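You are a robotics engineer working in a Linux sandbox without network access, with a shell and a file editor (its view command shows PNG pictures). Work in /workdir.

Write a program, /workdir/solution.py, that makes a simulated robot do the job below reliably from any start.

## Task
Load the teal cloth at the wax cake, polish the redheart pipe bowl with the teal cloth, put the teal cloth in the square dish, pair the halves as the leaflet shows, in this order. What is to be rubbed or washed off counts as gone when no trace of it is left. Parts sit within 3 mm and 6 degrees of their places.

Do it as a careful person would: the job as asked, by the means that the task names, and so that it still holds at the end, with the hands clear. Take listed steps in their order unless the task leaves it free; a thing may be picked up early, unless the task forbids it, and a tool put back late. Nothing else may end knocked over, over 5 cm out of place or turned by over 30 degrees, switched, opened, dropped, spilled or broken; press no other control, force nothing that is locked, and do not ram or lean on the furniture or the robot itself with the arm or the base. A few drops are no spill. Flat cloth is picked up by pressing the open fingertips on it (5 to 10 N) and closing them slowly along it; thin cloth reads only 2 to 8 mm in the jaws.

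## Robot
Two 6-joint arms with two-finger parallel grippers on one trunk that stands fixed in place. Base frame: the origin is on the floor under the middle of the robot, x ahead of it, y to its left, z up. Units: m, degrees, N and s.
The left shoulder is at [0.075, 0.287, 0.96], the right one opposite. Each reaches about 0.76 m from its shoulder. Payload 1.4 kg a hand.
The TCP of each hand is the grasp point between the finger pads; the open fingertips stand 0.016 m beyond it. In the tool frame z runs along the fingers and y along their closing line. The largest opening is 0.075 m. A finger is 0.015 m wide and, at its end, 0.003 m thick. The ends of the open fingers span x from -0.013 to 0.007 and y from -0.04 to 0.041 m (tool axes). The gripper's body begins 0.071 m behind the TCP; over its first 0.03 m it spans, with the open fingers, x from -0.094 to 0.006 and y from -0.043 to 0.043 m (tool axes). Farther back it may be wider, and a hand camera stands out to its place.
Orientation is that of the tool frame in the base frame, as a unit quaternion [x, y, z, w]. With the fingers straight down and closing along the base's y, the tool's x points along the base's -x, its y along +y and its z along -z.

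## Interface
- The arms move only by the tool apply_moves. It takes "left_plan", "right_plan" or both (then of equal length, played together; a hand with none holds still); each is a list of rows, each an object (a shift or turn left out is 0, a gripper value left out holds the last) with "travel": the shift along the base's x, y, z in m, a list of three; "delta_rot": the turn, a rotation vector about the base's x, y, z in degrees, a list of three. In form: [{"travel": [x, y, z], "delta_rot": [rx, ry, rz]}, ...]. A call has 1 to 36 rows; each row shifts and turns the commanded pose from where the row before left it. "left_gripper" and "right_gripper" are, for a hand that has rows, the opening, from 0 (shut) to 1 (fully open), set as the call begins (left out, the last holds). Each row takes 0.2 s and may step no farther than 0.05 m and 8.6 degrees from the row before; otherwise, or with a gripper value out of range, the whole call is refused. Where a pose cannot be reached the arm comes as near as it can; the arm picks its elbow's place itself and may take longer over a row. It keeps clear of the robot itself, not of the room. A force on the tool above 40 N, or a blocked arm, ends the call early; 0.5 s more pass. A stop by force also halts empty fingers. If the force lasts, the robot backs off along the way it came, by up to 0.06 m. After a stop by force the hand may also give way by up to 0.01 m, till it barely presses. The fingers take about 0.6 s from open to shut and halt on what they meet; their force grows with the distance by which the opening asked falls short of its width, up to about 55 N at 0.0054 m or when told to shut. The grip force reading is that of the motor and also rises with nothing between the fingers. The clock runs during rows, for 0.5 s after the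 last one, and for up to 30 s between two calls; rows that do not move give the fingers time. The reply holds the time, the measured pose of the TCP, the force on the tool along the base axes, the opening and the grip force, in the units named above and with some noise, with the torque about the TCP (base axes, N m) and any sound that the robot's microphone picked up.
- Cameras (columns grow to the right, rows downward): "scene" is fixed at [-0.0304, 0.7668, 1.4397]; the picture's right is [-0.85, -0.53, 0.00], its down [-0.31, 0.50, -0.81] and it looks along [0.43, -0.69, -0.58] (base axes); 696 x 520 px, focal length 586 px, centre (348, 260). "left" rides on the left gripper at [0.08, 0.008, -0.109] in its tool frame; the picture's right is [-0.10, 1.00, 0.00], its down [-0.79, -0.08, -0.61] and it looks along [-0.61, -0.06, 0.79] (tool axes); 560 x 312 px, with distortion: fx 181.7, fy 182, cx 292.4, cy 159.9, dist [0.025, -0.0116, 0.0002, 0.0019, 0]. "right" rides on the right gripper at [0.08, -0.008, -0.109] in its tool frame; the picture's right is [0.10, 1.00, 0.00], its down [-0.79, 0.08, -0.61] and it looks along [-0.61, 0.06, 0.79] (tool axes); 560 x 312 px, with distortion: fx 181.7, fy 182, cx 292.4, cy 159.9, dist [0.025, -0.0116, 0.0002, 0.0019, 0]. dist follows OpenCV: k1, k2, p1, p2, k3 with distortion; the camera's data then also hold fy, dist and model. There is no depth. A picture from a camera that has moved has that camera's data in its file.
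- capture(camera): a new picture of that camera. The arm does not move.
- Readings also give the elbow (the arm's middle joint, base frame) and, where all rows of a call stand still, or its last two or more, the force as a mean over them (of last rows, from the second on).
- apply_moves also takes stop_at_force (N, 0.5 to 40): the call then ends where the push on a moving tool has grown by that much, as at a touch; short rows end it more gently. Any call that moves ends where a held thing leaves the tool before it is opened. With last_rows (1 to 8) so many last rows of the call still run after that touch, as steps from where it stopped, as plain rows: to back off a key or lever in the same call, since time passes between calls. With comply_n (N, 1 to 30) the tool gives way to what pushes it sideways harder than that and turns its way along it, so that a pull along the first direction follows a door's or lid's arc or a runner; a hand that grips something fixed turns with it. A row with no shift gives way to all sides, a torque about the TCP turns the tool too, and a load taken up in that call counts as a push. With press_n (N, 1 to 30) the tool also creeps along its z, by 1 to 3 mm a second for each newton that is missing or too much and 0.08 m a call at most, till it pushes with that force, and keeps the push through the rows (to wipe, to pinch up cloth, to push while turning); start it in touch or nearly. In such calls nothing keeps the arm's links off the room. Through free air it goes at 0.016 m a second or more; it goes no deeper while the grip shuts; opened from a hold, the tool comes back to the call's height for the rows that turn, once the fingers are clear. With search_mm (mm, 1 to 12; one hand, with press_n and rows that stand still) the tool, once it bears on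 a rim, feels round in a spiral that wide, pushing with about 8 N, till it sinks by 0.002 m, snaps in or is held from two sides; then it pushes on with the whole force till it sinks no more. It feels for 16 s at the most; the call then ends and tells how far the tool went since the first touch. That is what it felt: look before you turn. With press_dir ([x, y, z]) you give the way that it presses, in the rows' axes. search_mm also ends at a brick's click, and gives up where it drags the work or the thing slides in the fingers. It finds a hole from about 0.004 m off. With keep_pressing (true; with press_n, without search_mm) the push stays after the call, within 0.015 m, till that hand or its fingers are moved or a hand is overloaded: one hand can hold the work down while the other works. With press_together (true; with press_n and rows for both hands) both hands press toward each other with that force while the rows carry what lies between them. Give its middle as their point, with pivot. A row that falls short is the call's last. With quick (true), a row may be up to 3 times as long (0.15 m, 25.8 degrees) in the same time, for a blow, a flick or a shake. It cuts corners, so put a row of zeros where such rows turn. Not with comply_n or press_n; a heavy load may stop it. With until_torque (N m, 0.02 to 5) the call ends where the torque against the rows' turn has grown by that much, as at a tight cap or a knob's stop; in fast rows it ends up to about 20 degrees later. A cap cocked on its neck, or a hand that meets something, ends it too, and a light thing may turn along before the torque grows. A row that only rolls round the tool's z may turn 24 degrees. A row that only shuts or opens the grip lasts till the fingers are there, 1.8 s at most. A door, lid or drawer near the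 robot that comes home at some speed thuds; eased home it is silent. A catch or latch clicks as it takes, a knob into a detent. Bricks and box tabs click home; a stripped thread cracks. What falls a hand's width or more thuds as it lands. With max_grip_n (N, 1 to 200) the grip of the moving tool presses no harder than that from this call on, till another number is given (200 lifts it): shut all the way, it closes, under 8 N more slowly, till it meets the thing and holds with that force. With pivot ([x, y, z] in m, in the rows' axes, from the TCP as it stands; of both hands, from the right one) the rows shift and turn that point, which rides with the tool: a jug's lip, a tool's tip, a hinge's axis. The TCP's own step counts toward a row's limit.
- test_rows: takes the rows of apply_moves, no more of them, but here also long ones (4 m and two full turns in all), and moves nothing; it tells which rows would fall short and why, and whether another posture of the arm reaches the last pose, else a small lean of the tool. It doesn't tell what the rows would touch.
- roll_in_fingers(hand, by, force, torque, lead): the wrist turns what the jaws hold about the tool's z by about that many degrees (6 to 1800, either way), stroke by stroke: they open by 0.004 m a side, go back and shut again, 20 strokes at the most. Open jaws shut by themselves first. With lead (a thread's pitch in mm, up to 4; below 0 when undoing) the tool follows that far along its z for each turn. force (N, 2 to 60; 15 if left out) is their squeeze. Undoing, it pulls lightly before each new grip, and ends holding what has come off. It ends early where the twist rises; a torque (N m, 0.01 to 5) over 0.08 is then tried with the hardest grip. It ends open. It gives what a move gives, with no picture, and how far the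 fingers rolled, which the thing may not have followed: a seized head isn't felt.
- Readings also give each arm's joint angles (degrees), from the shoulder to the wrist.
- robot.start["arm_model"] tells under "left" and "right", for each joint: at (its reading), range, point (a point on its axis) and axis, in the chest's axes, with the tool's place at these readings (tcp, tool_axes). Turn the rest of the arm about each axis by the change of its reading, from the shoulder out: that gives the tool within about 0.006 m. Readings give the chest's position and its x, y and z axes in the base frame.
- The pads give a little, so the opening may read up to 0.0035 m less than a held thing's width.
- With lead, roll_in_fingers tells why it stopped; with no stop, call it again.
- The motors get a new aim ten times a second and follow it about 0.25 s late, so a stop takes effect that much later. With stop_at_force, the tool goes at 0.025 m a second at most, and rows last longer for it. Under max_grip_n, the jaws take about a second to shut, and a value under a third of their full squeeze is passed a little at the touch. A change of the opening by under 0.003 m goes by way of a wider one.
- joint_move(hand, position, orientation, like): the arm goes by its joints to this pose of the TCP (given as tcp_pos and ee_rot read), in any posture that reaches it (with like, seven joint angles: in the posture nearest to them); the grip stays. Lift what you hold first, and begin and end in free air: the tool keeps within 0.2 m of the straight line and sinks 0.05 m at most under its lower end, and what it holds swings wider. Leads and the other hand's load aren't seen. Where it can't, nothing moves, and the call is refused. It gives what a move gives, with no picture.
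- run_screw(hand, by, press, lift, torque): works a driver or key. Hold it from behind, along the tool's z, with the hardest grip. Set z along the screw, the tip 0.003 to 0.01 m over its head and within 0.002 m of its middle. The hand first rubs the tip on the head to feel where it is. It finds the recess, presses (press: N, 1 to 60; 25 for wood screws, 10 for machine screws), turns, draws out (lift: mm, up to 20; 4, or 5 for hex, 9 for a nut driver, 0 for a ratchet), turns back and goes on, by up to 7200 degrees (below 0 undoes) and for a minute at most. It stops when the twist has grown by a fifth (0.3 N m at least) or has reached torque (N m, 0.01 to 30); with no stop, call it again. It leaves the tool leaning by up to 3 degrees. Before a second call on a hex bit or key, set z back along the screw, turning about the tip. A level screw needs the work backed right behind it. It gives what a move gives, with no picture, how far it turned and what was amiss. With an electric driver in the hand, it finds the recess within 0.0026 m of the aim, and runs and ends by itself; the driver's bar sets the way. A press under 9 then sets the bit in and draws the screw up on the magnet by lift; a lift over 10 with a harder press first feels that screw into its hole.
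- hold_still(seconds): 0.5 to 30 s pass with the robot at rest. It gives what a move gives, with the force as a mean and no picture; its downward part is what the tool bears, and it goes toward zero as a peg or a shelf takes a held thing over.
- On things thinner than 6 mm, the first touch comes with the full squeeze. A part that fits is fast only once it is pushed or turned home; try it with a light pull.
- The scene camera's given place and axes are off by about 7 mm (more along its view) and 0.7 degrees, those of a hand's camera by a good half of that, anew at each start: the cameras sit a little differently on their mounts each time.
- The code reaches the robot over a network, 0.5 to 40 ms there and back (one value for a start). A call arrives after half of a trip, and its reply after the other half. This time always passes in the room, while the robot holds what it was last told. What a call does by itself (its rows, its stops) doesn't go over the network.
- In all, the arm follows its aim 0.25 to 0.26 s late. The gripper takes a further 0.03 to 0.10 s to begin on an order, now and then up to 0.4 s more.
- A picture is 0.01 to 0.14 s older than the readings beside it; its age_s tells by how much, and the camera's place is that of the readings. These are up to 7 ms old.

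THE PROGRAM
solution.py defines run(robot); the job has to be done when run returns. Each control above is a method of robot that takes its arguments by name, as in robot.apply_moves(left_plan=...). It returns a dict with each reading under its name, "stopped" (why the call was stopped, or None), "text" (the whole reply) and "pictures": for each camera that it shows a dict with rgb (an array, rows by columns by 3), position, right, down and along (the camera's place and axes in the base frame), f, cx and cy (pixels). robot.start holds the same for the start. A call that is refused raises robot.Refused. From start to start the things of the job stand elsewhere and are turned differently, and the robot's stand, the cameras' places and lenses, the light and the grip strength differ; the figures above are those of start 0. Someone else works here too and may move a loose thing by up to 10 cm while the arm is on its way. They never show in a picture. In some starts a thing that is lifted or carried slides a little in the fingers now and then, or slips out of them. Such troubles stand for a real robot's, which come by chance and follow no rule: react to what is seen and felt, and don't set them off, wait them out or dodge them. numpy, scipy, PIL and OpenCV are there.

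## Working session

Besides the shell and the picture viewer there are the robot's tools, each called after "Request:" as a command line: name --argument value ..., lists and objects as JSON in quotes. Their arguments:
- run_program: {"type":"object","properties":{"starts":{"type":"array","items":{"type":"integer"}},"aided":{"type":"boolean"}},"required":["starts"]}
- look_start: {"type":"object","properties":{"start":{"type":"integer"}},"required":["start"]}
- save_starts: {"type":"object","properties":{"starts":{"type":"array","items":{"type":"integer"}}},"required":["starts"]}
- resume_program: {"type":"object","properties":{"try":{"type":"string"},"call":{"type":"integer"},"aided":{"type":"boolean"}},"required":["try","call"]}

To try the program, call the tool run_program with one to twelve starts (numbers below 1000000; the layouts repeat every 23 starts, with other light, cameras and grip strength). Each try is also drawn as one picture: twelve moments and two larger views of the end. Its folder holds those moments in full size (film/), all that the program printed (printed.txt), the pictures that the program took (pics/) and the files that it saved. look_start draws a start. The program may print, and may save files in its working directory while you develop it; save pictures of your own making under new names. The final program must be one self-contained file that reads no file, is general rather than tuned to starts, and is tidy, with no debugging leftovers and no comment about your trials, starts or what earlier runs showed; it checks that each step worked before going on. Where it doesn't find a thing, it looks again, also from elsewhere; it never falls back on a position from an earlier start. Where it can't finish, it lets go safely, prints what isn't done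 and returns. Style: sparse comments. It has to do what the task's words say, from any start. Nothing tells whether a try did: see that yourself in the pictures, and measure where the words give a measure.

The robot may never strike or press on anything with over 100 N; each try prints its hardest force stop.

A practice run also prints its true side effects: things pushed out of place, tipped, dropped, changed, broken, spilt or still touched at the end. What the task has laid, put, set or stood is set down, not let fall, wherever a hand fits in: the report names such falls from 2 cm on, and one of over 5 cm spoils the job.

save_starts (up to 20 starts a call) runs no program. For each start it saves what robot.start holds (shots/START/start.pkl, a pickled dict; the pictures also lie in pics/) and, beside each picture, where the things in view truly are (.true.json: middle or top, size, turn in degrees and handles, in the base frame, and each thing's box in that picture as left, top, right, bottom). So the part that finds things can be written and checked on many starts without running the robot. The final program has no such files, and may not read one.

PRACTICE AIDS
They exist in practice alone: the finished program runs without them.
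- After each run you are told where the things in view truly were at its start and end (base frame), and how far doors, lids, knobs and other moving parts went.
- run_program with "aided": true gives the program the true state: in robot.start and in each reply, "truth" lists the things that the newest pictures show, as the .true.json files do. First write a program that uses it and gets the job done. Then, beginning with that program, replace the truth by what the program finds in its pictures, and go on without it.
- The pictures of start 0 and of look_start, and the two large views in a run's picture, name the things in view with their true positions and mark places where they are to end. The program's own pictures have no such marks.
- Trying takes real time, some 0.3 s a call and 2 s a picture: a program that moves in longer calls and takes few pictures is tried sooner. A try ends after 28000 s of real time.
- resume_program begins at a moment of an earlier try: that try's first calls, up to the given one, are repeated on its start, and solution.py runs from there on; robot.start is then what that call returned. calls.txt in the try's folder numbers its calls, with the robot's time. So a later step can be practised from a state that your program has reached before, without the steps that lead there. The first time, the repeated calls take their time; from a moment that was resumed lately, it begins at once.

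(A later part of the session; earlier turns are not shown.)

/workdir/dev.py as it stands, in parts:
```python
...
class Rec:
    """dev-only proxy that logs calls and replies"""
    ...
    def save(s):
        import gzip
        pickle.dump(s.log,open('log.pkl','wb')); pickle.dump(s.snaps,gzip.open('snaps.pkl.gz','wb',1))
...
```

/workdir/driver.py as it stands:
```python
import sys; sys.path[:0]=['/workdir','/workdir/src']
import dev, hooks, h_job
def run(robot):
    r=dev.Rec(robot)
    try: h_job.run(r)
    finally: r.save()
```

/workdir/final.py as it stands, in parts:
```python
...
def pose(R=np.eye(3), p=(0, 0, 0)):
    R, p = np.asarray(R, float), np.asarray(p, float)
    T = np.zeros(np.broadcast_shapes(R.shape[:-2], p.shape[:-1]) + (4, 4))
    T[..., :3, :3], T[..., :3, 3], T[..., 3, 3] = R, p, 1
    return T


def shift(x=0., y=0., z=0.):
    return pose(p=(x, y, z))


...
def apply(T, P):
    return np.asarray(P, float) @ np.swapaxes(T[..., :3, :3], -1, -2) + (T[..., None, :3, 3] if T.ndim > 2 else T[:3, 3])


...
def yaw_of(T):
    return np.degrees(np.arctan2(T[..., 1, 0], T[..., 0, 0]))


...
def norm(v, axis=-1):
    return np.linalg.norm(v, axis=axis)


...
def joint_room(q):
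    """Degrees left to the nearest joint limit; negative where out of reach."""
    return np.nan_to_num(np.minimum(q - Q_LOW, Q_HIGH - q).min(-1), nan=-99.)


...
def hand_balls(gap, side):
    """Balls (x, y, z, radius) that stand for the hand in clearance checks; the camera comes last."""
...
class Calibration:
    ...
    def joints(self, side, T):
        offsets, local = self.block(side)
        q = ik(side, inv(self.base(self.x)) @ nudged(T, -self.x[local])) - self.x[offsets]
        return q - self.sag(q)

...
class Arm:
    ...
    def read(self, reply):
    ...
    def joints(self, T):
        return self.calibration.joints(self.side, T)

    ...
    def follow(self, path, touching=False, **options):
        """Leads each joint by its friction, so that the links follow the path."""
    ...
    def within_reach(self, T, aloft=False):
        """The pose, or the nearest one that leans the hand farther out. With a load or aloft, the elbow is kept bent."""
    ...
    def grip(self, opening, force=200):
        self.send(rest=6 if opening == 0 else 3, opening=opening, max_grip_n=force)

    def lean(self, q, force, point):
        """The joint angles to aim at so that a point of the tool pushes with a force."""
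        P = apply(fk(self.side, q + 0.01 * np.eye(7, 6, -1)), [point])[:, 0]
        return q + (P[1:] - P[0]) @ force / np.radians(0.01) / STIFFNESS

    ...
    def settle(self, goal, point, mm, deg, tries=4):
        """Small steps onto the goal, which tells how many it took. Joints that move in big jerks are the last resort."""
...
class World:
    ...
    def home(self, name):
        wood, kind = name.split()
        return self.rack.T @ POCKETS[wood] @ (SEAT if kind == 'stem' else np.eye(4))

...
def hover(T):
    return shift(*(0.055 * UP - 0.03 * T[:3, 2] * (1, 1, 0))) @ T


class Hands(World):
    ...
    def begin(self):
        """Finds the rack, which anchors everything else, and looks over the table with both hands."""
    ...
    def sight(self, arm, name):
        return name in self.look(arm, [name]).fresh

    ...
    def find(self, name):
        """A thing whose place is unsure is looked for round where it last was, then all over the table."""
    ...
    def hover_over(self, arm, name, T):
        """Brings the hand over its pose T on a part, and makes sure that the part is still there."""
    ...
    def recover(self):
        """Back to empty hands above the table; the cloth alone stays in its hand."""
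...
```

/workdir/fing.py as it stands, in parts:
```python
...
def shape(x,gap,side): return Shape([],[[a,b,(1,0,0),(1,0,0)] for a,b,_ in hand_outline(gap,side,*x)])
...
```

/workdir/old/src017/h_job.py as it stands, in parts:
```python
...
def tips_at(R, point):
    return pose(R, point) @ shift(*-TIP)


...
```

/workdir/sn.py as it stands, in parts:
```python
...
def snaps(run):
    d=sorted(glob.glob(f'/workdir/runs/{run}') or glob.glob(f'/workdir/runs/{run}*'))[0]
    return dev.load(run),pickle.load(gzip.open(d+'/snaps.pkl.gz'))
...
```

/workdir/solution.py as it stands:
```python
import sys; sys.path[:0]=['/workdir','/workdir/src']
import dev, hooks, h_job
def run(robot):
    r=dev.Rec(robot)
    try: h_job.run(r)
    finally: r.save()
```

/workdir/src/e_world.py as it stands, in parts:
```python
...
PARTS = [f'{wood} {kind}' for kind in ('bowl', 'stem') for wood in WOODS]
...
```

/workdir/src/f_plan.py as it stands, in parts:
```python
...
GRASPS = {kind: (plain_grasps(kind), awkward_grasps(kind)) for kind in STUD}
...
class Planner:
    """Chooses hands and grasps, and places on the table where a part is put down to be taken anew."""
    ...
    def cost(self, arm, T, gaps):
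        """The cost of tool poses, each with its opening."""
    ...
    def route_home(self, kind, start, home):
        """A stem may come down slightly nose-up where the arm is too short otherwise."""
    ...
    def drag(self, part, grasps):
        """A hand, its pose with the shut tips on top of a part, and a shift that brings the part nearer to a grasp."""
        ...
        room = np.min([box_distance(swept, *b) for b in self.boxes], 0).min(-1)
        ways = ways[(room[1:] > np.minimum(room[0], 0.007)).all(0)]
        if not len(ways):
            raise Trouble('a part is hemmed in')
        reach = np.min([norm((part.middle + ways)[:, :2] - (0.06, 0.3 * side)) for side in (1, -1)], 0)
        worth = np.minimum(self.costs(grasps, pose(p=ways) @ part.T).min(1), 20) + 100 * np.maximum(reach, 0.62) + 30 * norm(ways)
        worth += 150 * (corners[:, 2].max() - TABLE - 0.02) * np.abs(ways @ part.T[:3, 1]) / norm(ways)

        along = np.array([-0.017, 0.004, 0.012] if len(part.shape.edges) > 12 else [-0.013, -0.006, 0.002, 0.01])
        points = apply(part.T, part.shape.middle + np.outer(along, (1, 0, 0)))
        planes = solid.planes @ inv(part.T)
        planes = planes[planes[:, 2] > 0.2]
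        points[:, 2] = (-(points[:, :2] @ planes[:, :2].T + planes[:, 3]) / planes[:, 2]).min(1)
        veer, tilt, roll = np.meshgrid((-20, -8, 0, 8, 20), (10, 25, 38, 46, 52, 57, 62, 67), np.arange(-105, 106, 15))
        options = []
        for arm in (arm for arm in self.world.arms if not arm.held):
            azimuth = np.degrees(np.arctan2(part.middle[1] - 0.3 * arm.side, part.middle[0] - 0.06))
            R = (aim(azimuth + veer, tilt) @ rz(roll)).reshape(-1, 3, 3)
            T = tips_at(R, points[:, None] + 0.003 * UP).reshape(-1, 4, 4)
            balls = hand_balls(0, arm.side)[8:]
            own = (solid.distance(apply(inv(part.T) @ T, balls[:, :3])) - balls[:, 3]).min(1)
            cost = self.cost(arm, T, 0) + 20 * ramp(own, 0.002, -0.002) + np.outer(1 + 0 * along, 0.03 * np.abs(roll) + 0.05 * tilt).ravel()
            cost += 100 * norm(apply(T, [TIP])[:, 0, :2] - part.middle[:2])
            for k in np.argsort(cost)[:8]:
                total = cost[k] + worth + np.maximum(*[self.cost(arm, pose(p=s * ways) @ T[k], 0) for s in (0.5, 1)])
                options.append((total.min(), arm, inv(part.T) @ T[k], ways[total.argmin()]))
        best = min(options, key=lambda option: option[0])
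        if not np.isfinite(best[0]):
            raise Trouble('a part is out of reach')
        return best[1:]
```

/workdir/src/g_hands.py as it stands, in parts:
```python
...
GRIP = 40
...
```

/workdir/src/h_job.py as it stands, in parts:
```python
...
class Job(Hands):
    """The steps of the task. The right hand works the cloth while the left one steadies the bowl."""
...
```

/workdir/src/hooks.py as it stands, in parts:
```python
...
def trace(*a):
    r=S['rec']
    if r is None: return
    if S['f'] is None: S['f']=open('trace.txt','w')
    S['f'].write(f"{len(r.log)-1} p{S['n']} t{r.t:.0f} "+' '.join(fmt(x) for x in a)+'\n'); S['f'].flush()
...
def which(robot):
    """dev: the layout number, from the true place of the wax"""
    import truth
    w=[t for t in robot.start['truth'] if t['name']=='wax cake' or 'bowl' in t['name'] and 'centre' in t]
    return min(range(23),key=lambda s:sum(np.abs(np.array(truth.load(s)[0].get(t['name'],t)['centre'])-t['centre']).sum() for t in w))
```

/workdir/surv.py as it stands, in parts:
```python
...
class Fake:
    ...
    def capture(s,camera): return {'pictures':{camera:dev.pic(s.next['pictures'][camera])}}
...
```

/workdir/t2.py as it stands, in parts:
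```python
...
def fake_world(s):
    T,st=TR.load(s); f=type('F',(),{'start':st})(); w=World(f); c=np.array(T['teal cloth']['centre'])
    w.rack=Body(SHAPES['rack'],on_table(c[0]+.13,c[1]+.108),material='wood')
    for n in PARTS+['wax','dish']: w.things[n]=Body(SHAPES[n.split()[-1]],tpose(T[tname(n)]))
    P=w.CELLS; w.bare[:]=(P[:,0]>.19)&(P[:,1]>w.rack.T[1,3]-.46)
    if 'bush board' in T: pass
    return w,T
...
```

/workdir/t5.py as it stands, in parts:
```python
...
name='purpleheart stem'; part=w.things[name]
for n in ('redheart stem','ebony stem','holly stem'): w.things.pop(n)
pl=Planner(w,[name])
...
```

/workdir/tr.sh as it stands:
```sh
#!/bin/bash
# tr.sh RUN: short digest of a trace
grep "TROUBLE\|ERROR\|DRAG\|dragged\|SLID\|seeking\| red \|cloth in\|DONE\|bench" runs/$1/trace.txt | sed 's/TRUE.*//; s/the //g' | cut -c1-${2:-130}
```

```bash
cd /workdir && cat > t4.py <<'EOF'
from sn import *
from f_plan import *
log,S=snaps('018_start12')
true={217:(102,-144,-2),222:(96,-144,4),226:(96,-144,4),301:(99,-146,4),305:(99,-146,4),309:(93,-146,10),313:(85,-154,17),317:(75,-165,19),321:(69,-169,19)}
for k,(x,y,yaw) in true.items():
  for kk in (k-1,k,k+1):
    s=S[kk-1]; T=s['tool']; rack=s['rack']; tip=apply(T,TIP)
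    if tip[2]-TABLE>0.03: continue
    P=rack@pose(rz(yaw),(x/1e3,y/1e3,0))
    est=s['things'].get('purpleheart stem')
    print(kk,s['call'],'tip in true stem',np.round(apply(inv(P),tip)*1e3),'est off',np.round(apply(inv(P),est[0][:3,3])*1e3),round(float(yaw_of(inv(P)@est[0]))),'purpleheart stem' in s['fresh'],'tilt',np.degrees(np.arccos(-T[2,2])).round(),'az',np.degrees(np.arctan2(T[1,2],T[0,2])).round())
EOF
python t4.py; grep -n "" runs/022_start12/calls.txt | sed -n 62,70p | cut -c1-200; grep "p2[0-3]" runs/022_start12/trace.txt | cut -c1-150
```

```text
218 591 tip in true stem [-13.  -1.  20.] est off [ 2. -0. -1.] -2 False tilt 62.0 az 14.0
223 604 tip in true stem [-11.  -1.  21.] est off [ 3. -0. -1.] 0 False tilt 62.0 az 22.0
227 615 tip in true stem [-11.  -2.  21.] est off [ 3. -0. -1.] 0 False tilt 62.0 az 23.0
301 846 tip in true stem [-15.  -1.  15.] est off [ 3.  0. -1.] -1 False tilt 61.0 az 23.0
306 864 tip in true stem [-14.  -2.  15.] est off [ 4.  0. -1.] -1 False tilt 61.0 az 22.0
310 877 tip in true stem [-14.   0.  22.] est off [ 2.  0. -1.] -1 False tilt 57.0 az 24.0
314 888 tip in true stem [-6.  1. 22.] est off [ 3. -0. -1.] 0 False tilt 57.0 az 14.0
318 899 tip in true stem [-16.   1.  15.] est off [ 4.  1. -1.] -1 True tilt 56.0 az 32.0
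322 911 tip in true stem [-6. -0. 19.] est off [ 4.  1. -1.] 0 True tilt 56.0 az 31.0
62:62 93.1 s capture
63:63 96.3 s apply_moves
64:64 96.4 s capture
65:65 97.9 s apply_moves
66:66 98.0 s capture
67:67 99.1 s apply_moves
68:68 101.0 s apply_moves
69:69 101.1 s capture
70:70 102.9 s apply_moves
74 p23 t106 X TROUBLE the right arm was stopped: stopped in row 5 (right hand): the force on the tool passed its limit at 40 N (the readings are from 
75 p23 t109 X out of reach -75 -0.02 0.00
75 p23 t109 X out of reach -30 -0.01 0
75 p23 t109 X out of reach -75 -0.01 0
75 p23 t109 X out of reach -75 -0.01 0.01
75 p23 t109 RESYNC right
```

```bash
cd /workdir && cat > x_drag.py <<'EOF'
import sys; sys.path[:0]=['/workdir','/workdir/src']
import dev, hooks
from h_job import *
def run(robot):
    r=dev.Rec(robot)
    try:
        j=Job(r); j.begin(); arm=j.right
        lay=hooks.which(robot)
        name='redheart stem' if lay==3 else 'ebony stem'
        if lay==3: P=((57,-20,10),(60,-30,10),(60,-30,35),(57,-90,14),(62,-75,16),(57,-75,14),(62,-90,14))
        else: P=((57,20,10),(60,30,10),(56,35,13),(57,90,14),(62,75,16),(57,60,14),(57,-50,14))
        V=[(t,ro,v,d,x0) for t,ro,v in P for d,x0 in ((0,-.012),(225,-.014))]
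        for tilt,roll,veer,d,x0 in V:
          try:
            part=j.find(name); push=3
            pt=apply(part.T,(x0,0,.0155+x0*.274))
            poke=inv(part.T)@tips_at(aim(yaw_of(part.T)+veer,tilt)@rz(roll),pt+.002*UP); C=TIP
            if joint_room(arm.joints(shift(z=-.003)@part.T@poke))<0: trace('X out of reach',tilt,roll,x0); continue
            way=(.036 if d else .012)*(part.T[:3,:3]@rz(d)[:,0])
            planned=j.hover_over(arm,name,poke); Ct=lambda: r.truth[name.replace(' ',' pipe ')]; c0=np.array(Ct()['centre'])
            for height in (0.008,):
                arm.go(shift(z=height) @ j.things[name].T @ poke, 0.01, opening=0, max_grip_n=GRIP)
                j.sight(arm, name)
                T = j.things[name].T @ poke
                arm.settle(shift(z=height) @ T, TIP, (2, 2, 3), 4)
            T, pull = arm.within_reach(shift(z=-.002)@T), push/2 * way / norm(way)
            path = [arm.lean(arm.joints(arm.within_reach(shift(z=z) @ T)), -p*push/3 * UP, TIP) for z, p in ((0.005, 0), (0.002, 0), (0, 1), (0, 2), (0, 3))]
            arm.follow(path,touching=True,rest=1); o=[]; R=part.T[:3,:3]
            for a,b in ((0,0),(0,.25),(.25,.5),(.5,1)) if d else ((0,0),(0,1)):
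                if b: arm.follow([arm.lean(arm.joints(shift(*s * way) @ T), pull - push * UP, TIP) for s in np.linspace(a, b, 4)[1:]], touching=True)
                if b: r.capture(camera=arm.name)
                m=(apply(arm.T,C)-part.T[:3,3])@R*1e3; cc=(np.array(Ct()['centre'])-c0)@R*1e3
                o.append(f"{m[0]:.0f},{m[1]:.0f},{m[2]:.0f} p {cc[0]:.0f},{cc[1]:.0f} /{Ct().get('tilt')} |")
            arm.go(hover(arm.T), 0.012); arm.grip(OPEN); j.things[name].trust=.3; j.sight(arm, name)
            trace('X',tilt,roll,veer,d,*o,(np.array(Ct()['centre'])-c0)@R*1e3,Ct().get('yaw'))
          except Trouble as e:
            trace('X TROUBLE',e); j.recover()
    finally: r.save()
EOF
cp x_drag.py solution.py
```

```text
(no output)
```

Request:
run_program --starts '[3,0]' --aided true

```text
start 3: the program ran to its end; ended at 294 s after 214 calls; force stops 0; side effects: none; picture: runs/023_start3/film.png
truly, at the start (base frame, m): teal cloth middle [0.455, 0.002, 0.742], its own corners [[0.408, 0.049, 0.742], [0.417, -0.05, 0.742], [0.501, -0.044, 0.742], [0.492, 0.055, 0.742]], 100% lying open; wax cake middle [0.36, -0.096, 0.755], turned -39.0 degrees; redheart pipe bowl middle [0.565, -0.293, 0.757], turned 61.0 degrees; square dish top [0.242, -0.234, 0.744], turned -108.0 degrees; boxwood pipe bowl middle [0.476, 0.182, 0.757], turned 43.0 degrees; boxwood pipe stem middle [0.421, -0.231, 0.745], turned 8.0 degrees; purpleheart pipe bowl middle [0.33, 0.284, 0.757], turned 176.0 degrees; purpleheart pipe stem middle [0.58, -0.125, 0.745], turned -4.0 degrees; holly pipe bowl middle [0.507, 0.393, 0.757], turned -114.0 degrees; holly pipe stem middle [0.445, -0.141, 0.745], turned 0.0 degrees; ebony pipe bowl middle [0.431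, 0.267, 0.757], turned 46.0 degrees; ebony pipe stem middle [0.681, -0.127, 0.745], turned 26.0 degrees; redheart pipe stem middle [0.565, -0.212, 0.745], turned -21.0 degrees; square dish middle [0.242, -0.234, 0.748], turned -108.0 degrees; small drill bush middle [0.425, 0.489, 0.758], turned -90.0 degrees; small drill bush middle [0.465, 0.489, 0.758], turned -90.0 degrees
truly, at the end (base frame, m): teal cloth middle [0.455, 0.002, 0.742], its own corners [[0.408, 0.049, 0.742], [0.417, -0.05, 0.742], [0.501, -0.044, 0.742], [0.492, 0.055, 0.742]], 100% lying open; wax cake middle [0.36, -0.096, 0.755], turned -39.0 degrees; redheart pipe bowl middle [0.565, -0.293, 0.757], turned 61.0 degrees; square dish top [0.242, -0.234, 0.744], turned -108.0 degrees; boxwood pipe bowl middle [0.476, 0.182, 0.757], turned 43.0 degrees; boxwood pipe stem middle [0.417, -0.245, 0.745], turned 20.0 degrees; purpleheart pipe bowl middle [0.33, 0.284, 0.757], turned 176.0 degrees; purpleheart pipe stem middle [0.58, -0.125, 0.745], turned -4.0 degrees; holly pipe bowl middle [0.507, 0.393, 0.757], turned -114.0 degrees; holly pipe stem middle [0.428, -0.144, 0.745], turned -3.0 degrees; ebony pipe bowl middle [0.431, 0.267, 0.757], turned 46.0 degrees; ebony pipe stem middle [0.681, -0.127, 0.745], turned 26.0 degrees; redheart pipe stem middle [0.591, -0.245, 0.745], turned -26.0 degrees; small drill bush middle [0.425, 0.489, 0.758], turned -90.0 degrees; square dish middle [0.242, -0.234, 0.748], turned -108.0 degrees; small drill bush middle [0.425, 0.531, 0.758], turned -90.0 degrees

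start 0: the program ran to its end; ended at 318 s after 228 calls; force stops 0; side effects: none; picture: runs/023_start0/film.png
truly, at the start (base frame, m): teal cloth middle [0.455, 0.002, 0.742], its own corners [[0.408, 0.049, 0.742], [0.417, -0.05, 0.742], [0.501, -0.044, 0.742], [0.492, 0.055, 0.742]], 100% lying open; wax cake middle [0.429, -0.115, 0.755], turned 23.0 degrees; redheart pipe bowl middle [0.343, -0.306, 0.757], turned -136.0 degrees; square dish top [0.27, -0.134, 0.744], turned -99.0 degrees; boxwood pipe bowl middle [0.445, 0.311, 0.757], turned -57.0 degrees; boxwood pipe stem middle [0.55, -0.263, 0.745], turned -21.0 degrees; purpleheart pipe bowl middle [0.504, 0.418, 0.757], turned 29.0 degrees; purpleheart pipe stem middle [0.598, -0.115, 0.745], turned -29.0 degrees; holly pipe bowl middle [0.591, 0.424, 0.757], turned 133.0 degrees; holly pipe stem middle [0.523, -0.109, 0.745], turned 5.0 degrees; ebony pipe bowl middle [0.407, 0.244, 0.757], turned 2.0 degrees; ebony pipe stem middle [0.632, -0.183, 0.745], turned 20.0 degrees; redheart pipe stem middle [0.519, -0.185, 0.745], turned 17.0 degrees; square dish middle [0.27, -0.134, 0.748], turned -99.0 degrees
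truly, at the end (base frame, m): teal cloth middle [0.455, 0.002, 0.742], its own corners [[0.408, 0.049, 0.742], [0.417, -0.05, 0.742], [0.501, -0.044, 0.742], [0.492, 0.055, 0.742]], 100% lying open; wax cake middle [0.429, -0.115, 0.755], turned 23.0 degrees; redheart pipe bowl middle [0.343, -0.306, 0.757], turned -136.0 degrees; square dish top [0.27, -0.134, 0.744], turned -99.0 degrees; boxwood pipe bowl middle [0.445, 0.311, 0.757], turned -57.0 degrees; boxwood pipe stem middle [0.55, -0.263, 0.745], turned -21.0 degrees; purpleheart pipe bowl middle [0.504, 0.418, 0.757], turned 29.0 degrees; purpleheart pipe stem middle [0.598, -0.115, 0.745], turned -29.0 degrees; holly pipe bowl middle [0.591, 0.424, 0.757], turned 133.0 degrees; holly pipe stem middle [0.523, -0.109, 0.745], turned 5.0 degrees; ebony pipe stem middle [0.696, -0.193, 0.745], turned 21.0 degrees; redheart pipe stem middle [0.519, -0.185, 0.745], turned 17.0 degrees; small drill bush middle [0.425, 0.489, 0.758], turned -90.0 degrees; small drill bush middle [0.425, 0.531, 0.758], turned -90.0 degrees; small drill bush middle [0.465, 0.489, 0.758], turned -90.0 degrees; small drill bush middle [0.465, 0.531, 0.758], turned -90.0 degrees
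```

```bash
cd /workdir && cp driver.py solution.py; grep -h " X " runs/023_start{3,0}/trace.txt | cut -d' ' -f5- | cut -c1-150
```

```text
57 -20 10 0 -13,4,16 p 0,0 /15 | 1,7,16 p 13,3 /15 | [12.9 2.8 0.0] -20.00
57 -20 10 225 -14,2,15 p 1,0 /15 | -21,-4,14 p 1,0 /16 | -35,-15,4 p -4,-0 /16 | -46,-26,4 p -4,-0 /15 | [-4.1 -0.5 0.0] -19.00
60 -30 10 0 -12,-1,19 p 0,0 /15 | 2,-1,18 p 6,0 /15 | [6.3 0.1 -0.0] -19.00
60 -30 10 225 -14,-2,17 p 0,0 /15 | -21,-8,14 p 0,-1 /15 | -28,-12,12 p -3,-1 /34 | -45,-29,4 p -4,-0 /15 | [-4.1 -0.3 0.0] -14.00
60 -30 35 0 -13,2,16 p 0,0 /15 | 5,3,20 p 0,0 /15 | [0.0 0.0 0.0] -14.00
60 -30 35 225 -16,3,14 p 0,0 /15 | -22,-5,13 p 0,0 /16 | -36,-17,3 p -3,-12 /15 | -48,-30,3 p -3,-12 /15 | [-3.3 -12.1 -0.0] -21.00
57 -90 14 0 -16,-1,13 p 0,0 /15 | -1,0,14 p 14,1 /15 | [13.6 0.7 -0.0] -21.00
57 -90 14 225 -15,-1,13 p 0,0 /15 | -22,-7,12 p 0,-1 /16 | -32,-17,6 p -1,-8 /15 | -44,-29,4 p -1,-9 /15 | [-0.9 -8.9 -0.0] -24.00
62 -75 16 0 -12,1,15 p 1,0 /15 | 4,3,19 p 1,0 /15 | [0.9 0.4 0.0] -24.00
62 -75 16 225 -17,5,13 p 0,0 /15 | -22,-7,12 p 0,0 /16 | -34,-19,2 p -0,-2 /15 | -46,-30,2 p -0,-2 /15 | [-0.1 -2.2 -0.0] -25.00
57 -75 14 0 -13,0,14 p 1,0 /15 | 1,1,15 p 13,1 /15 | [12.6 1.4 0.1] -26.00
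57 -75 14 225 -15,-0,14 p 1,0 /15 | -21,-6,13 p 0,0 /16 | -32,-19,4 p -0,-1 /15 | -45,-30,2 p -0,-1 /15 | [-0.5 -1.3 -0.0] -26.00
62 -90 14 0 -13,0,13 p 0,0 /15 | 3,2,18 p 1,0 /15 | [0.9 0.4 0.0] -26.00
62 -90 14 225 -14,-0,13 p 0,0 /15 | -23,-10,11 p 0,0 /16 | -32,-19,2 p 0,-1 /15 | -43,-29,2 p 0,-1 /15 | [0.4 -0.9 0.0] -26.00
57 20 10 0 -13,-0,16 p 0,0 /15 | 3,-1,16 p 15,-2 /15 | [15.4 -1.5 0.0] 20.00
57 20 10 225 -15,0,14 p 0,0 /15 | -21,-7,14 p -2,-2 /15 | -27,-13,12 p -2,-3 /22 | -44,-28,4 p -5,-2 /15 | [-5.1 -2.4 -0.0] 24.00
60 30 10 0 -10,2,15 p 0,0 /15 | 8,-0,20 p 0,0 /15 | [0.0 0.0 0.0] 24.00
60 30 10 225 -14,-2,14 p 2,-1 /15 | -19,-8,13 p 2,-1 /15 | -27,-17,12 p 1,-2 /15 | -40,-32,10 p 1,-2 /15 | [1.4 -1.7 -0.0] 24.00
56 35 13 0 -11,0,15 p -1,0 /15 | 3,-1,16 p 13,-1 /15 | [12.6 -1.2 -0.1] 24.00
56 35 13 225 -13,-0,15 p 0,0 /15 | -19,-8,15 p -1,-3 /15 | -28,-15,13 p -4,-4 /20 | -44,-31,4 p -10,-4 /15 | [-9.7 -4.4 0.0] 28.00
57 90 14 0 -14,-2,13 p 0,0 /15 | -1,-2,14 p 13,0 /15 | [12.5 0.1 -0.0] 29.00
57 90 14 225 -15,-1,13 p 0,0 /15 | -22,-10,13 p -1,-3 /16 | -30,-19,11 p -5,-7 /24 | -45,-25,2 p -10,-8 /15 | [-10.1 -8.2 -0.0] 31.00
62 75 16 0 -14,0,14 p 0,0 /15 | -4,-2,14 p 10,-3 /15 | [10.1 -2.6 -0.0] 31.00
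62 75 16 225 -19,-0,12 p 0,0 /15 | -27,-10,10 p 0,0 /15 | -37,-13,3 p 0,0 /15 | -47,-26,3 p 0,0 /15 | [0.0 0.0 0.0] 31.00
57 60 14 0 -13,0,14 p 1,0 /15 | -0,-2,14 p 13,-2 /15 | [12.8 -2.0 -0.0] 31.00
57 60 14 225 -14,-1,12 p 0,1 /15 | -22,-11,12 p -1,-3 /18 | -34,-15,3 p -5,-3 /15 | -44,-27,3 p -5,-3 /15 | [-5.1 -2.8 -0.0] 33.00
57 -50 14 0 -15,0,15 p 1,-1 /15 | -1,-2,15 p 14,-3 /15 | [14.4 -3.5 -0.0] 34.00
57 -50 14 225 -15,-0,14 p 0,0 /15 | -19,-8,14 p -1,-2 /16 | -36,-17,3 p 2,-10 /15 | -45,-23,3 p 2,-10 /15 | [1.7 -9.7 -0.0] 21.00
```

```bash
cd /workdir && cmp driver.py solution.py
grep -h "DRAG\|dragged" runs/018_start11/trace.txt | cut -c1-200; cat t3.py
```

```text
334 p113 t577 DRAG boxwood bowl left [-80.0 0.0 0.0] [4.1 0.0 30.5] [-2881.7 75476.6 45598.3 -1.3 -9.4 9.4] TRUE [138.0, 228.0, 17.0] 22.0 0
346 p116 t601 dragged [0.6 1.4 -3.6 0.3 0.2 0.1] [11.4 0.9 -0.6]
from top import *
ims=[]
for s,n,gone in ((11,'boxwood bowl',PARTS[1:5]),(12,'purpleheart stem',PARTS[:6]+PARTS[7:]),(19,'holly bowl',PARTS[:2]),(18,'purpleheart stem',PARTS[:6]+PARTS[7:])):
    w,T=fake_world(s)
    for g in gone: w.things[g].T=w.home(g)
    t=time.time(); p=Planner(w,[n]); arm,poke,way=p.drag(w.things[n],GRASPS[n.split()[1]][0]); G=w.things[n].T@poke
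    q=arm.joints(G); B=hand_balls(0,arm.side)
    print(s,arm.name,'way',way*1e3,'q',q,'tip',apply(poke,TIP)*1e3,'cost',p.cost(arm,G[None],0),'low',(apply(G,B[:,:3])[:,2]-B[:,3]-TABLE)[-8:]*1e3,f'{time.time()-t:.1f}s')
    ims.append(plan_view(w,T,str(s),[apply(G,P) for P in hand_pieces(0)]+[P+way for P in w.things[n].pieces()])[:400])
save(ims,2)
```

```bash
cd /workdir && python - <<'EOF'
import re
p='src/f_plan.py'; s=open(p).read()
s=s.replace("(10, 25, 38, 46, 52, 57, 62, 67), np.arange(-105, 106, 15))","(10, 25, 38, 46, 52, 56, 62), np.arange(-105, 106, 15))")
s=s.replace("veer, tilt, roll = np.meshgrid((-20, -8, 0, 8, 20),","veer, tilt, roll = np.meshgrid((-20, -12, -5, 0, 5, 12, 20),")
s=s.replace("""        options = []
        for arm in (arm for arm in self.world.arms if not arm.held):
            azimuth""","""        # Leaning far over, the fingers touch with their smooth backs instead of their pads.
        awkward, options = np.tile((0.03 * np.abs(roll) + 0.05 * tilt + 20 * (tilt > 57)).ravel(), len(along)), []
        for arm in (arm for arm in self.world.arms if not arm.held):
            azimuth""")
s=s.replace(" + np.outer(1 + 0 * along, 0.03 * np.abs(roll) + 0.05 * tilt).ravel()"," + awkward")
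open(p,'w').write(s)
EOF
cat > t3.py <<'EOF'
from top import *
for s,n,gone,d in ((11,'boxwood bowl',PARTS[1:5],(0,0,0)),(12,'purpleheart stem',PARTS[:6]+PARTS[7:],(0,0,0)),(12,'purpleheart stem',PARTS[:6]+PARTS[7:],(.003,0,0)),(12,'purpleheart stem',PARTS[:6]+PARTS[7:],(-.006,-.002,6)),(12,'purpleheart stem',PARTS[:6]+PARTS[7:],(-.015,-.01,15)),(12,'purpleheart stem',PARTS[:6]+PARTS[7:],(-.025,-.02,19))):
    w,T=fake_world(s)
    for g in gone: w.things[g].T=w.home(g)
    w.things[n].T=shift(d[0],d[1])@w.things[n].T@pose(rz(d[2]))
    t=time.time(); p=Planner(w,[n]); arm,poke,way=p.drag(w.things[n],GRASPS[n.split()[1]][0]); G=w.things[n].T@poke
    q=arm.joints(G); B=hand_balls(0,arm.side)
    print(s,arm.name,'way',(way*1e3).round(),'q',q.round(),'tilt',np.degrees(np.arccos(-G[2,2])).round(),'tip',(apply(poke,TIP)*1e3).round(),'cost',p.cost(arm,G[None],0).round(1),'route',Planner(w,[n,n.replace('stem','bowl')]).route_home(n.split()[1],w.things[n].T,w.home(n)).cost,f'{time.time()-t:.1f}s')
EOF
python t3.py
```

```text
11 left way [-80.   0.   0.] q [ -3.  74.  45.   5. -11.  -8.] tilt 56.0 tip [-17.  -0.  36.] cost [1.4] route 56.99898998530539 0.3s
12 right way [-31. -74.   0.] q [ 22.  84.  39.   0.  -2. -91.] tilt 56.0 tip [-15.   0.  14.] cost [9.] route inf 0.3s
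12 right way [-57. -57.   0.] q [ 24.  86.  33.   5.  -9. -81.] tilt 56.0 tip [-15.   0.  14.] cost [12.2] route inf 0.3s
12 right way [-31. -74.   0.] q [ 22.  82.  40.   1.  -2. -76.] tilt 56.0 tip [-15.   0.  14.] cost [7.5] route inf 0.3s
12 right way [-31. -74.   0.] q [ 24.  77.  52.  -5.  -9. -81.] tilt 56.0 tip [-15.   0.  14.] cost [4.6] route inf 0.3s
12 right way [-31. -74.   0.] q [25. 76. 47.  0.  4. 18.] tilt 56.0 tip [-15.   0.  14.] cost [1.2] route inf 0.3s
```

```bash
cd /workdir && python - <<'EOF'
p='src/f_plan.py'; s=open(p).read()
s=s.replace("np.array([-0.017, 0.004, 0.012] if len(part.shape.edges) > 12 else [-0.013, -0.006, 0.002, 0.01])","np.array([0.004, 0.012] if part.shape is SHAPES['bowl'] else [-0.0155, -0.012, -0.006, 0.002, 0.01])")
open(p,'w').write(s)
EOF
python t3.py && cp driver.py solution.py
```

```text
11 left way [-80.   0.   0.] q [-3. 76. 51. -3.  9. 81.] tilt 56.0 tip [ 4.  0. 31.] cost [0.7] route 56.99898998530539 0.3s
12 right way [-31. -74.   0.] q [ 23.  83.  41.  -1.  -2. -91.] tilt 56.0 tip [-17.   0.  14.] cost [8.6] route inf 0.3s
12 right way [-57. -57.   0.] q [ 22.  85.  39.   0.  -2. -91.] tilt 56.0 tip [-17.   0.  14.] cost [9.6] route inf 0.3s
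12 right way [-31. -74.   0.] q [ 22.  81.  47.  -4.  -2. -91.] tilt 56.0 tip [-17.  -0.  14.] cost [6.7] route inf 0.3s
12 right way [-31. -74.   0.] q [ 24.  76.  54.  -6.  -9. -81.] tilt 56.0 tip [-17.  -0.  14.] cost [3.2] route inf 0.3s
12 right way [-31. -74.   0.] q [25. 77. 46.  1.  4. 18.] tilt 56.0 tip [-14.   0.  15.] cost [1.3] route inf 0.3s
```

Request:
run_program --starts '[40,41,45,35]' --aided true

```text
start 40: the program ran to its end; ended at 928 s after 540 calls; force stops 0; side effects: none; picture: runs/024_start40/film.png
truly, at the start (base frame, m): teal cloth middle [0.455, -0.048, 0.742], its own corners [[0.408, -0.001, 0.742], [0.417, -0.1, 0.742], [0.501, -0.094, 0.742], [0.492, 0.005, 0.742]], 100% lying open; wax cake middle [0.298, -0.135, 0.755], turned -29.0 degrees; redheart pipe bowl middle [0.553, -0.347, 0.757], turned -63.0 degrees; square dish top [0.283, -0.323, 0.744], turned 93.0 degrees; boxwood pipe bowl middle [0.476, 0.131, 0.757], turned 111.0 degrees; boxwood pipe stem middle [0.384, -0.216, 0.745], turned 13.0 degrees; purpleheart pipe bowl middle [0.298, 0.344, 0.757], turned -100.0 degrees; purpleheart pipe stem middle [0.615, -0.133, 0.745], turned -10.0 degrees; holly pipe bowl middle [0.585, 0.368, 0.757], turned -27.0 degrees; holly pipe stem middle [0.446, -0.13, 0.745], turned 14.0 degrees; ebony pipe bowl middle [0.419, 0.298, 0.757], turned 147.0 degrees; ebony pipe stem middle [0.606, -0.234, 0.745], turned 25.0 degrees; redheart pipe stem middle [0.522, -0.271, 0.745], turned 10.0 degrees; square dish middle [0.283, -0.323, 0.748], turned 93.0 degrees
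truly, at the end (base frame, m): teal cloth middle [0.283, -0.318, 0.756], its own corners [[0.239, -0.333, 0.749], [0.247, -0.348, 0.748], [0.328, -0.341, 0.748], [0.322, -0.329, 0.746]], 48% lying open; wax cake middle [0.298, -0.135, 0.755], turned -29.0 degrees; redheart pipe bowl middle [0.585, -0.065, 0.767], turned 0.0 degrees; square dish top [0.283, -0.323, 0.744], turned 93.0 degrees; boxwood pipe bowl middle [0.585, 0.184, 0.767], turned 0.0 degrees; boxwood pipe stem middle [0.586, 0.184, 0.783], turned 0.0 degrees; purpleheart pipe bowl middle [0.585, 0.122, 0.767], turned 0.0 degrees; purpleheart pipe stem middle [0.585, 0.12, 0.783], turned 0.0 degrees; holly pipe bowl middle [0.585, 0.059, 0.767], turned 0.0 degrees; holly pipe stem middle [0.586, 0.059, 0.783], turned 0.0 degrees; ebony pipe bowl middle [0.585, -0.002, 0.767], turned 0.0 degrees; ebony pipe stem middle [0.585, -0.002, 0.784], turned 0.0 degrees; redheart pipe stem middle [0.585, -0.065, 0.783], turned 0.0 degrees; square dish middle [0.283, -0.323, 0.748], turned 93.0 degrees; small drill bush middle [0.425, 0.439, 0.758], turned -90.0 degrees; small drill bush middle [0.425, 0.481, 0.758], turned -90.0 degrees
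Done.

start 41: the program ran to its end; ended at 1250 s after 721 calls; force stops 0; side effects: none; picture: runs/024_start41/film.png
truly, at the start (base frame, m): teal cloth middle [0.455, -0.048, 0.742], its own corners [[0.408, -0.001, 0.742], [0.417, -0.1, 0.742], [0.501, -0.094, 0.742], [0.492, 0.005, 0.742]], 100% lying open; wax cake middle [0.363, -0.099, 0.755], turned -70.0 degrees; redheart pipe bowl middle [0.345, -0.182, 0.757], turned 86.0 degrees; square dish top [0.31, -0.319, 0.744], turned -107.0 degrees; boxwood pipe bowl middle [0.505, 0.219, 0.757], turned -38.0 degrees; boxwood pipe stem middle [0.438, -0.279, 0.745], turned -3.0 degrees; purpleheart pipe bowl middle [0.272, 0.257, 0.757], turned -166.0 degrees; purpleheart pipe stem middle [0.647, -0.091, 0.745], turned -3.0 degrees; holly pipe bowl middle [0.603, 0.263, 0.757], turned -88.0 degrees; holly pipe stem middle [0.454, -0.155, 0.745], turned 20.0 degrees; ebony pipe bowl middle [0.405, 0.222, 0.757], turned -83.0 degrees; ebony pipe stem middle [0.672, -0.209, 0.745], turned -18.0 degrees; redheart pipe stem middle [0.552, -0.228, 0.745], turned -8.0 degrees; square dish middle [0.31, -0.319, 0.748], turned -107.0 degrees; small drill bush middle [0.425, 0.439, 0.758], turned -90.0 degrees; small drill bush middle [0.465, 0.439, 0.758], turned -90.0 degrees
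truly, at the end (base frame, m): teal cloth middle [0.309, -0.32, 0.755], its own corners [[0.275, -0.3, 0.746], [0.26, -0.347, 0.754], [0.343, -0.362, 0.758], [0.353, -0.288, 0.758]], 71% lying open; wax cake middle [0.363, -0.099, 0.755], turned -70.0 degrees; redheart pipe bowl middle [0.585, -0.065, 0.767], turned 0.0 degrees; square dish top [0.31, -0.319, 0.744], turned -107.0 degrees; boxwood pipe bowl middle [0.579, 0.183, 0.764], turned 0.0 degrees; boxwood pipe stem middle [0.438, -0.279, 0.745], turned -3.0 degrees; purpleheart pipe bowl middle [0.586, 0.121, 0.767], turned 0.0 degrees; purpleheart pipe stem middle [0.586, 0.122, 0.784], turned 0.0 degrees; holly pipe bowl middle [0.585, 0.059, 0.767], turned 0.0 degrees; holly pipe stem middle [0.585, 0.061, 0.784], turned 0.0 degrees; ebony pipe bowl middle [0.585, -0.002, 0.767], turned -1.0 degrees; ebony pipe stem middle [0.585, -0.003, 0.783], turned 0.0 degrees; redheart pipe stem middle [0.585, -0.064, 0.784], turned 0.0 degrees; square dish middle [0.31, -0.319, 0.748], turned -107.0 degrees; small drill bush middle [0.425, 0.439, 0.758], turned -90.0 degrees; small drill bush middle [0.465, 0.439, 0.758], turned -90.0 degrees
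Not done: pairing the halves (these are not in their places: boxwood bowl, boxwood stem)

start 45: the program ran to its end; ended at 1105 s after 658 calls; force stops 0; side effects: none; picture: runs/024_start45/film.png
truly, at the start (base frame, m): teal cloth middle [0.455, -0.048, 0.742], its own corners [[0.408, -0.001, 0.742], [0.417, -0.1, 0.742], [0.501, -0.094, 0.742], [0.492, 0.005, 0.742]], 100% lying open; wax cake middle [0.352, -0.163, 0.755], turned -123.0 degrees; redheart pipe bowl middle [0.43, -0.351, 0.757], turned -71.0 degrees; square dish top [0.316, -0.332, 0.744], turned -83.0 degrees; boxwood pipe bowl middle [0.724, 0.236, 0.757], turned -174.0 degrees; boxwood pipe stem middle [0.424, -0.257, 0.745], turned -7.0 degrees; purpleheart pipe bowl middle [0.321, 0.364, 0.757], turned 48.0 degrees; purpleheart pipe stem middle [0.607, -0.143, 0.745], turned -2.0 degrees; holly pipe bowl middle [0.644, 0.25, 0.757], turned -31.0 degrees; holly pipe stem middle [0.49, -0.143, 0.745], turned 16.0 degrees; ebony pipe bowl middle [0.505, 0.149, 0.757], turned -117.0 degrees; ebony pipe stem middle [0.586, -0.256, 0.745], turned 8.0 degrees; redheart pipe stem middle [0.515, -0.21, 0.745], turned -16.0 degrees; square dish middle [0.316, -0.332, 0.748], turned -83.0 degrees
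truly, at the end (base frame, m): teal cloth middle [0.316, -0.329, 0.755], its own corners [[0.27, -0.289, 0.746], [0.294, -0.382, 0.747], [0.365, -0.346, 0.756], [0.35, -0.313, 0.746]], 72% lying open; wax cake middle [0.352, -0.163, 0.755], turned -123.0 degrees; redheart pipe bowl middle [0.585, -0.064, 0.767], turned 0.0 degrees; square dish top [0.316, -0.332, 0.744], turned -83.0 degrees; boxwood pipe bowl middle [0.585, 0.184, 0.767], turned 0.0 degrees; boxwood pipe stem middle [0.585, 0.182, 0.783], turned -1.0 degrees; purpleheart pipe bowl middle [0.585, 0.121, 0.767], turned 0.0 degrees; purpleheart pipe stem middle [0.585, 0.121, 0.784], turned 0.0 degrees; holly pipe bowl middle [0.585, 0.06, 0.767], turned 0.0 degrees; holly pipe stem middle [0.585, 0.059, 0.784], turned 0.0 degrees; ebony pipe bowl middle [0.585, -0.003, 0.767], turned 0.0 degrees; ebony pipe stem middle [0.585, -0.001, 0.783], turned 0.0 degrees; redheart pipe stem middle [0.585, -0.063, 0.783], turned 0.0 degrees; square dish middle [0.316, -0.332, 0.748], turned -83.0 degrees; small drill bush middle [0.425, 0.439, 0.758], turned -90.0 degrees; small drill bush middle [0.425, 0.481, 0.758], turned -90.0 degrees
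Done.

start 35: the program ran to its end; ended at 1314 s after 745 calls; force stops 1, the hardest at 40 N; side effects: none; picture: runs/024_start35/film.png
truly, at the start (base frame, m): teal cloth middle [0.505, 0.052, 0.742], its own corners [[0.458, 0.099, 0.742], [0.467, 0.0, 0.742], [0.551, 0.005, 0.742], [0.542, 0.105, 0.742]], 100% lying open; wax cake middle [0.42, -0.044, 0.755], turned 75.0 degrees; redheart pipe bowl middle [0.464, -0.251, 0.757], turned 37.0 degrees; square dish top [0.3, -0.188, 0.744], turned 104.0 degrees; boxwood pipe bowl middle [0.421, 0.173, 0.757], turned 136.0 degrees; boxwood pipe stem middle [0.427, -0.163, 0.745], turned 19.0 degrees; purpleheart pipe bowl middle [0.412, 0.502, 0.757], turned -149.0 degrees; purpleheart pipe stem middle [0.737, 0.016, 0.745], turned -2.0 degrees; holly pipe bowl middle [0.496, 0.341, 0.757], turned 173.0 degrees; holly pipe stem middle [0.559, -0.05, 0.745], turned 11.0 degrees; ebony pipe bowl middle [0.426, 0.316, 0.757], turned -175.0 degrees; ebony pipe stem middle [0.651, -0.163, 0.745], turned 3.0 degrees; redheart pipe stem middle [0.689, -0.088, 0.745], turned 1.0 degrees; square dish middle [0.3, -0.188, 0.748], turned 104.0 degrees
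truly, at the end (base frame, m): teal cloth middle [0.298, -0.191, 0.749], its own corners [[0.245, -0.152, 0.751], [0.27, -0.244, 0.748], [0.352, -0.225, 0.746], [0.31, -0.181, 0.746]], 89% lying open; wax cake middle [0.42, -0.044, 0.755], turned 75.0 degrees; redheart pipe bowl middle [0.635, 0.036, 0.767], turned 0.0 degrees; square dish top [0.3, -0.188, 0.744], turned 104.0 degrees; boxwood pipe bowl middle [0.636, 0.284, 0.767], turned 0.0 degrees; boxwood pipe stem middle [0.636, 0.283, 0.784], turned 0.0 degrees; purpleheart pipe bowl middle [0.635, 0.222, 0.767], turned 0.0 degrees; purpleheart pipe stem middle [0.636, 0.222, 0.783], turned 0.0 degrees; holly pipe bowl middle [0.635, 0.16, 0.767], turned 0.0 degrees; holly pipe stem middle [0.636, 0.159, 0.783], turned 0.0 degrees; ebony pipe bowl middle [0.635, 0.097, 0.767], turned 0.0 degrees; ebony pipe stem middle [0.636, 0.096, 0.784], turned 0.0 degrees; redheart pipe stem middle [0.635, 0.033, 0.783], turned 0.0 degrees; square dish middle [0.3, -0.188, 0.748], turned 104.0 degrees; small drill bush middle [0.475, 0.539, 0.758], turned -90.0 degrees; small drill bush middle [0.475, 0.581, 0.758], turned -90.0 degrees
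Done.
```

```bash
cd /workdir
for s in 40 41 45 35; do echo == $s; ./tr.sh 024_start$s 120 | grep -v "DONE\|bench\|dragged" | cut -c1-120; done
```

```text
== 40
86 p31 t157 red [45.1 49.7 53.2 57.2 61.2]
99 p33 t188 red [51.7 56.1 60.3 63.6 67.9]
110 p35 t213 red [79.1 92.8 102.2 107.2 112.6]
121 p37 t237 red [77.1 90.9 100.9 106.9 113.3]
135 p41 t264 cloth in dish [0.1 -9.2 3.1] 0.99 
138 p42 t271 TROUBLE redheart bowl has moved
140 p43 t276 TROUBLE holly bowl is not where it was
470 p175 t794 TROUBLE holly bowl is not where it was
470 p175 t794 seeking holly bowl [596.3 367.2 753.5]
483 p180 t822 SLID [6.5 0.1 0.8 0.1 9.4 0.1] 0.13 0.86
522 p196 t890 SLID [-2.3 -0.2 2.0 -0.1 -8.2 -0.2] 0.14 0.44
== 41
94 p31 t178 red [46.1 50.6 53.9 57.6 61.4]
107 p33 t211 red [53.8 59.1 62.8 66.5 71.6]
118 p35 t237 red [67.9 83.2 90.5 98.4 104.7]
129 p37 t263 red [43.3 86.7 93.1 101.4 105.9]
141 p39 t290 red [74.5 87.8 95.3 102.3 107.9]
171 p47 t354 red [81.6 90.3 97.0 102.0 106.7]
184 p49 t387 red [84.0 92.4 99.1 103.9 108.8]
195 p51 t412 red [78.6 91.2 97.8 104.2 109.3]
210 p55 t442 cloth in dish [-1.0 -4.7 3.0] 1.00 
254 p71 t520 TROUBLE left arm was stopped: stopped in row 8 (left hand): held thing left tool; commanded pose is now mea
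314 p95 t619 SLID [1.4 0.1 2.9 0.2 -1.0 -0.0] 0.38 0.90
471 p154 t854 SLID [15.0 0.1 6.5 0.1 13.8 0.1] 0.13 0.86
525 p175 t914 TROUBLE boxwood bowl does not go into its place
529 p175 t921 SLID [2.3 -0.2 -3.1 -0.1 2.9 -0.4] 0.53 0.93
538 p180 t931 seeking purpleheart stem [641.7 -83.1 746.8]
587 p198 t1016 seeking boxwood bowl [458.2 119.7 754.3]
589 p199 t1020 seeking boxwood bowl [458.2 119.7 754.3]
629 p216 t1088 TROUBLE boxwood bowl does not go into its place
644 p222 t1111 TROUBLE boxwood bowl has moved
648 p223 t1119 TROUBLE boxwood bowl is not where it was
648 p223 t1119 seeking boxwood bowl [381.3 -74.4 754.3]
651 p224 t1128 seeking boxwood bowl [381.3 -74.4 754.3]
684 p237 t1184 TROUBLE boxwood bowl is not in its place
695 p241 t1201 SLID [4.7 0.3 2.8 0.3 0.7 0.3] 0.29 0.96
720 p253 t1245 TROUBLE boxwood bowl is not in its place
720 p253 t1245 TROUBLE these are not in their places: boxwood bowl, boxwood stem
== 45
90 p31 t176 red [41.7 46.3 49.8 54.1 60.7]
103 p33 t210 red [48.3 53.9 58.9 63.8 70.5]
124 p37 t258 red [86.6 94.3 100.8 106.9 117.7]
161 p44 t334 red [78.5 93.6 100.0 106.2 116.2]
167 p46 t347 seeking dish [305.2 -343.8 756.0]
177 p49 t371 cloth in dish [13.4 -4.0 2.9] 0.99 
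267 p87 t506 TROUBLE holly bowl does not go into its place
542 p197 t908 TROUBLE redheart stem does not go into its place
== 35
104 p37 t180 TROUBLE redheart bowl has moved
131 p49 t222 red [44.3 48.1 51.7 56.0 62.6]
144 p51 t253 red [47.5 53.5 58.5 62.6 69.4]
155 p53 t279 red [57.5 63.7 68.3 73.4 80.9]
166 p55 t304 red [84.4 94.5 101.2 107.8 118.9]
177 p57 t328 red [80.7 92.9 100.1 107.4 118.1]
191 p61 t359 cloth in dish [0.2 -1.5 3.0] 1.00 
551 p208 t965 DRAG purpleheart stem right [-56.6 -56.6 0.0] [-14.0 0.0 14.5] [23396.2 86509.1 35391.9 1.5 -4.7 -90.5] 
566 p212 t998 seeking purpleheart stem [684.1 -46.8 746.3]
569 p213 t1005 DRAG purpleheart stem right [-30.6 -73.9 0.0] [-17.5 0.0 13.6] [22305.7 82073.6 44601.3 -3.0 1.1 -86.8] 
579 p217 t1026 DRAG purpleheart stem right [-30.6 -73.9 0.0] [-17.5 -0.0 13.6] [22208.5 81405.7 46240.4 -4.2 1.5 -86.7] 
590 p221 t1047 DRAG purpleheart stem right [-30.6 -73.9 0.0] [-17.5 -0.0 13.6] [22108.6 79512.1 50356.6 -6.5 1.6 -86.7] 
601 p225 t1068 DRAG purpleheart stem right [-30.6 -73.9 0.0] [-17.5 -0.0 13.6] [22247.6 79762.3 47339.0 -3.7 1.4 -71.7] 
613 p229 t1088 DRAG purpleheart stem right [-30.6 -73.9 0.0] [-17.5 -0.0 13.6] [22690.9 78825.5 46763.7 -2.0 0.8 -57.0] 
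624 p233 t1108 DRAG purpleheart stem right [-0.0 -80.0 0.0] [-17.5 -0.0 13.6] [23401.2 77278.6 48035.2 -1.8 -0.0 -42.3] 
637 p237 t1132 TROUBLE purpleheart stem did not get to its place
639 p237 t1136 DRAG purpleheart stem right [-30.6 -73.9 0.0] [-17.5 0.0 13.6] [24510.9 78729.9 42438.9 3.0 9.1 23.7] 
647 p240 t1152 TROUBLE right arm was stopped: stopped in row 13 (right hand): force on tool passed its limit at 40 N (re
653 p241 t1165 seeking purpleheart stem [718.9 0.2 746.6]
655 p242 t1168 seeking purpleheart stem [718.9 0.2 746.6]
657 p243 t1172 DRAG purpleheart stem right [-21.0 -50.8 0.0] [-13.9 -0.0 14.5] [24888.6 77555.0 45872.6 0.3 -5.7 -31.3] 
```

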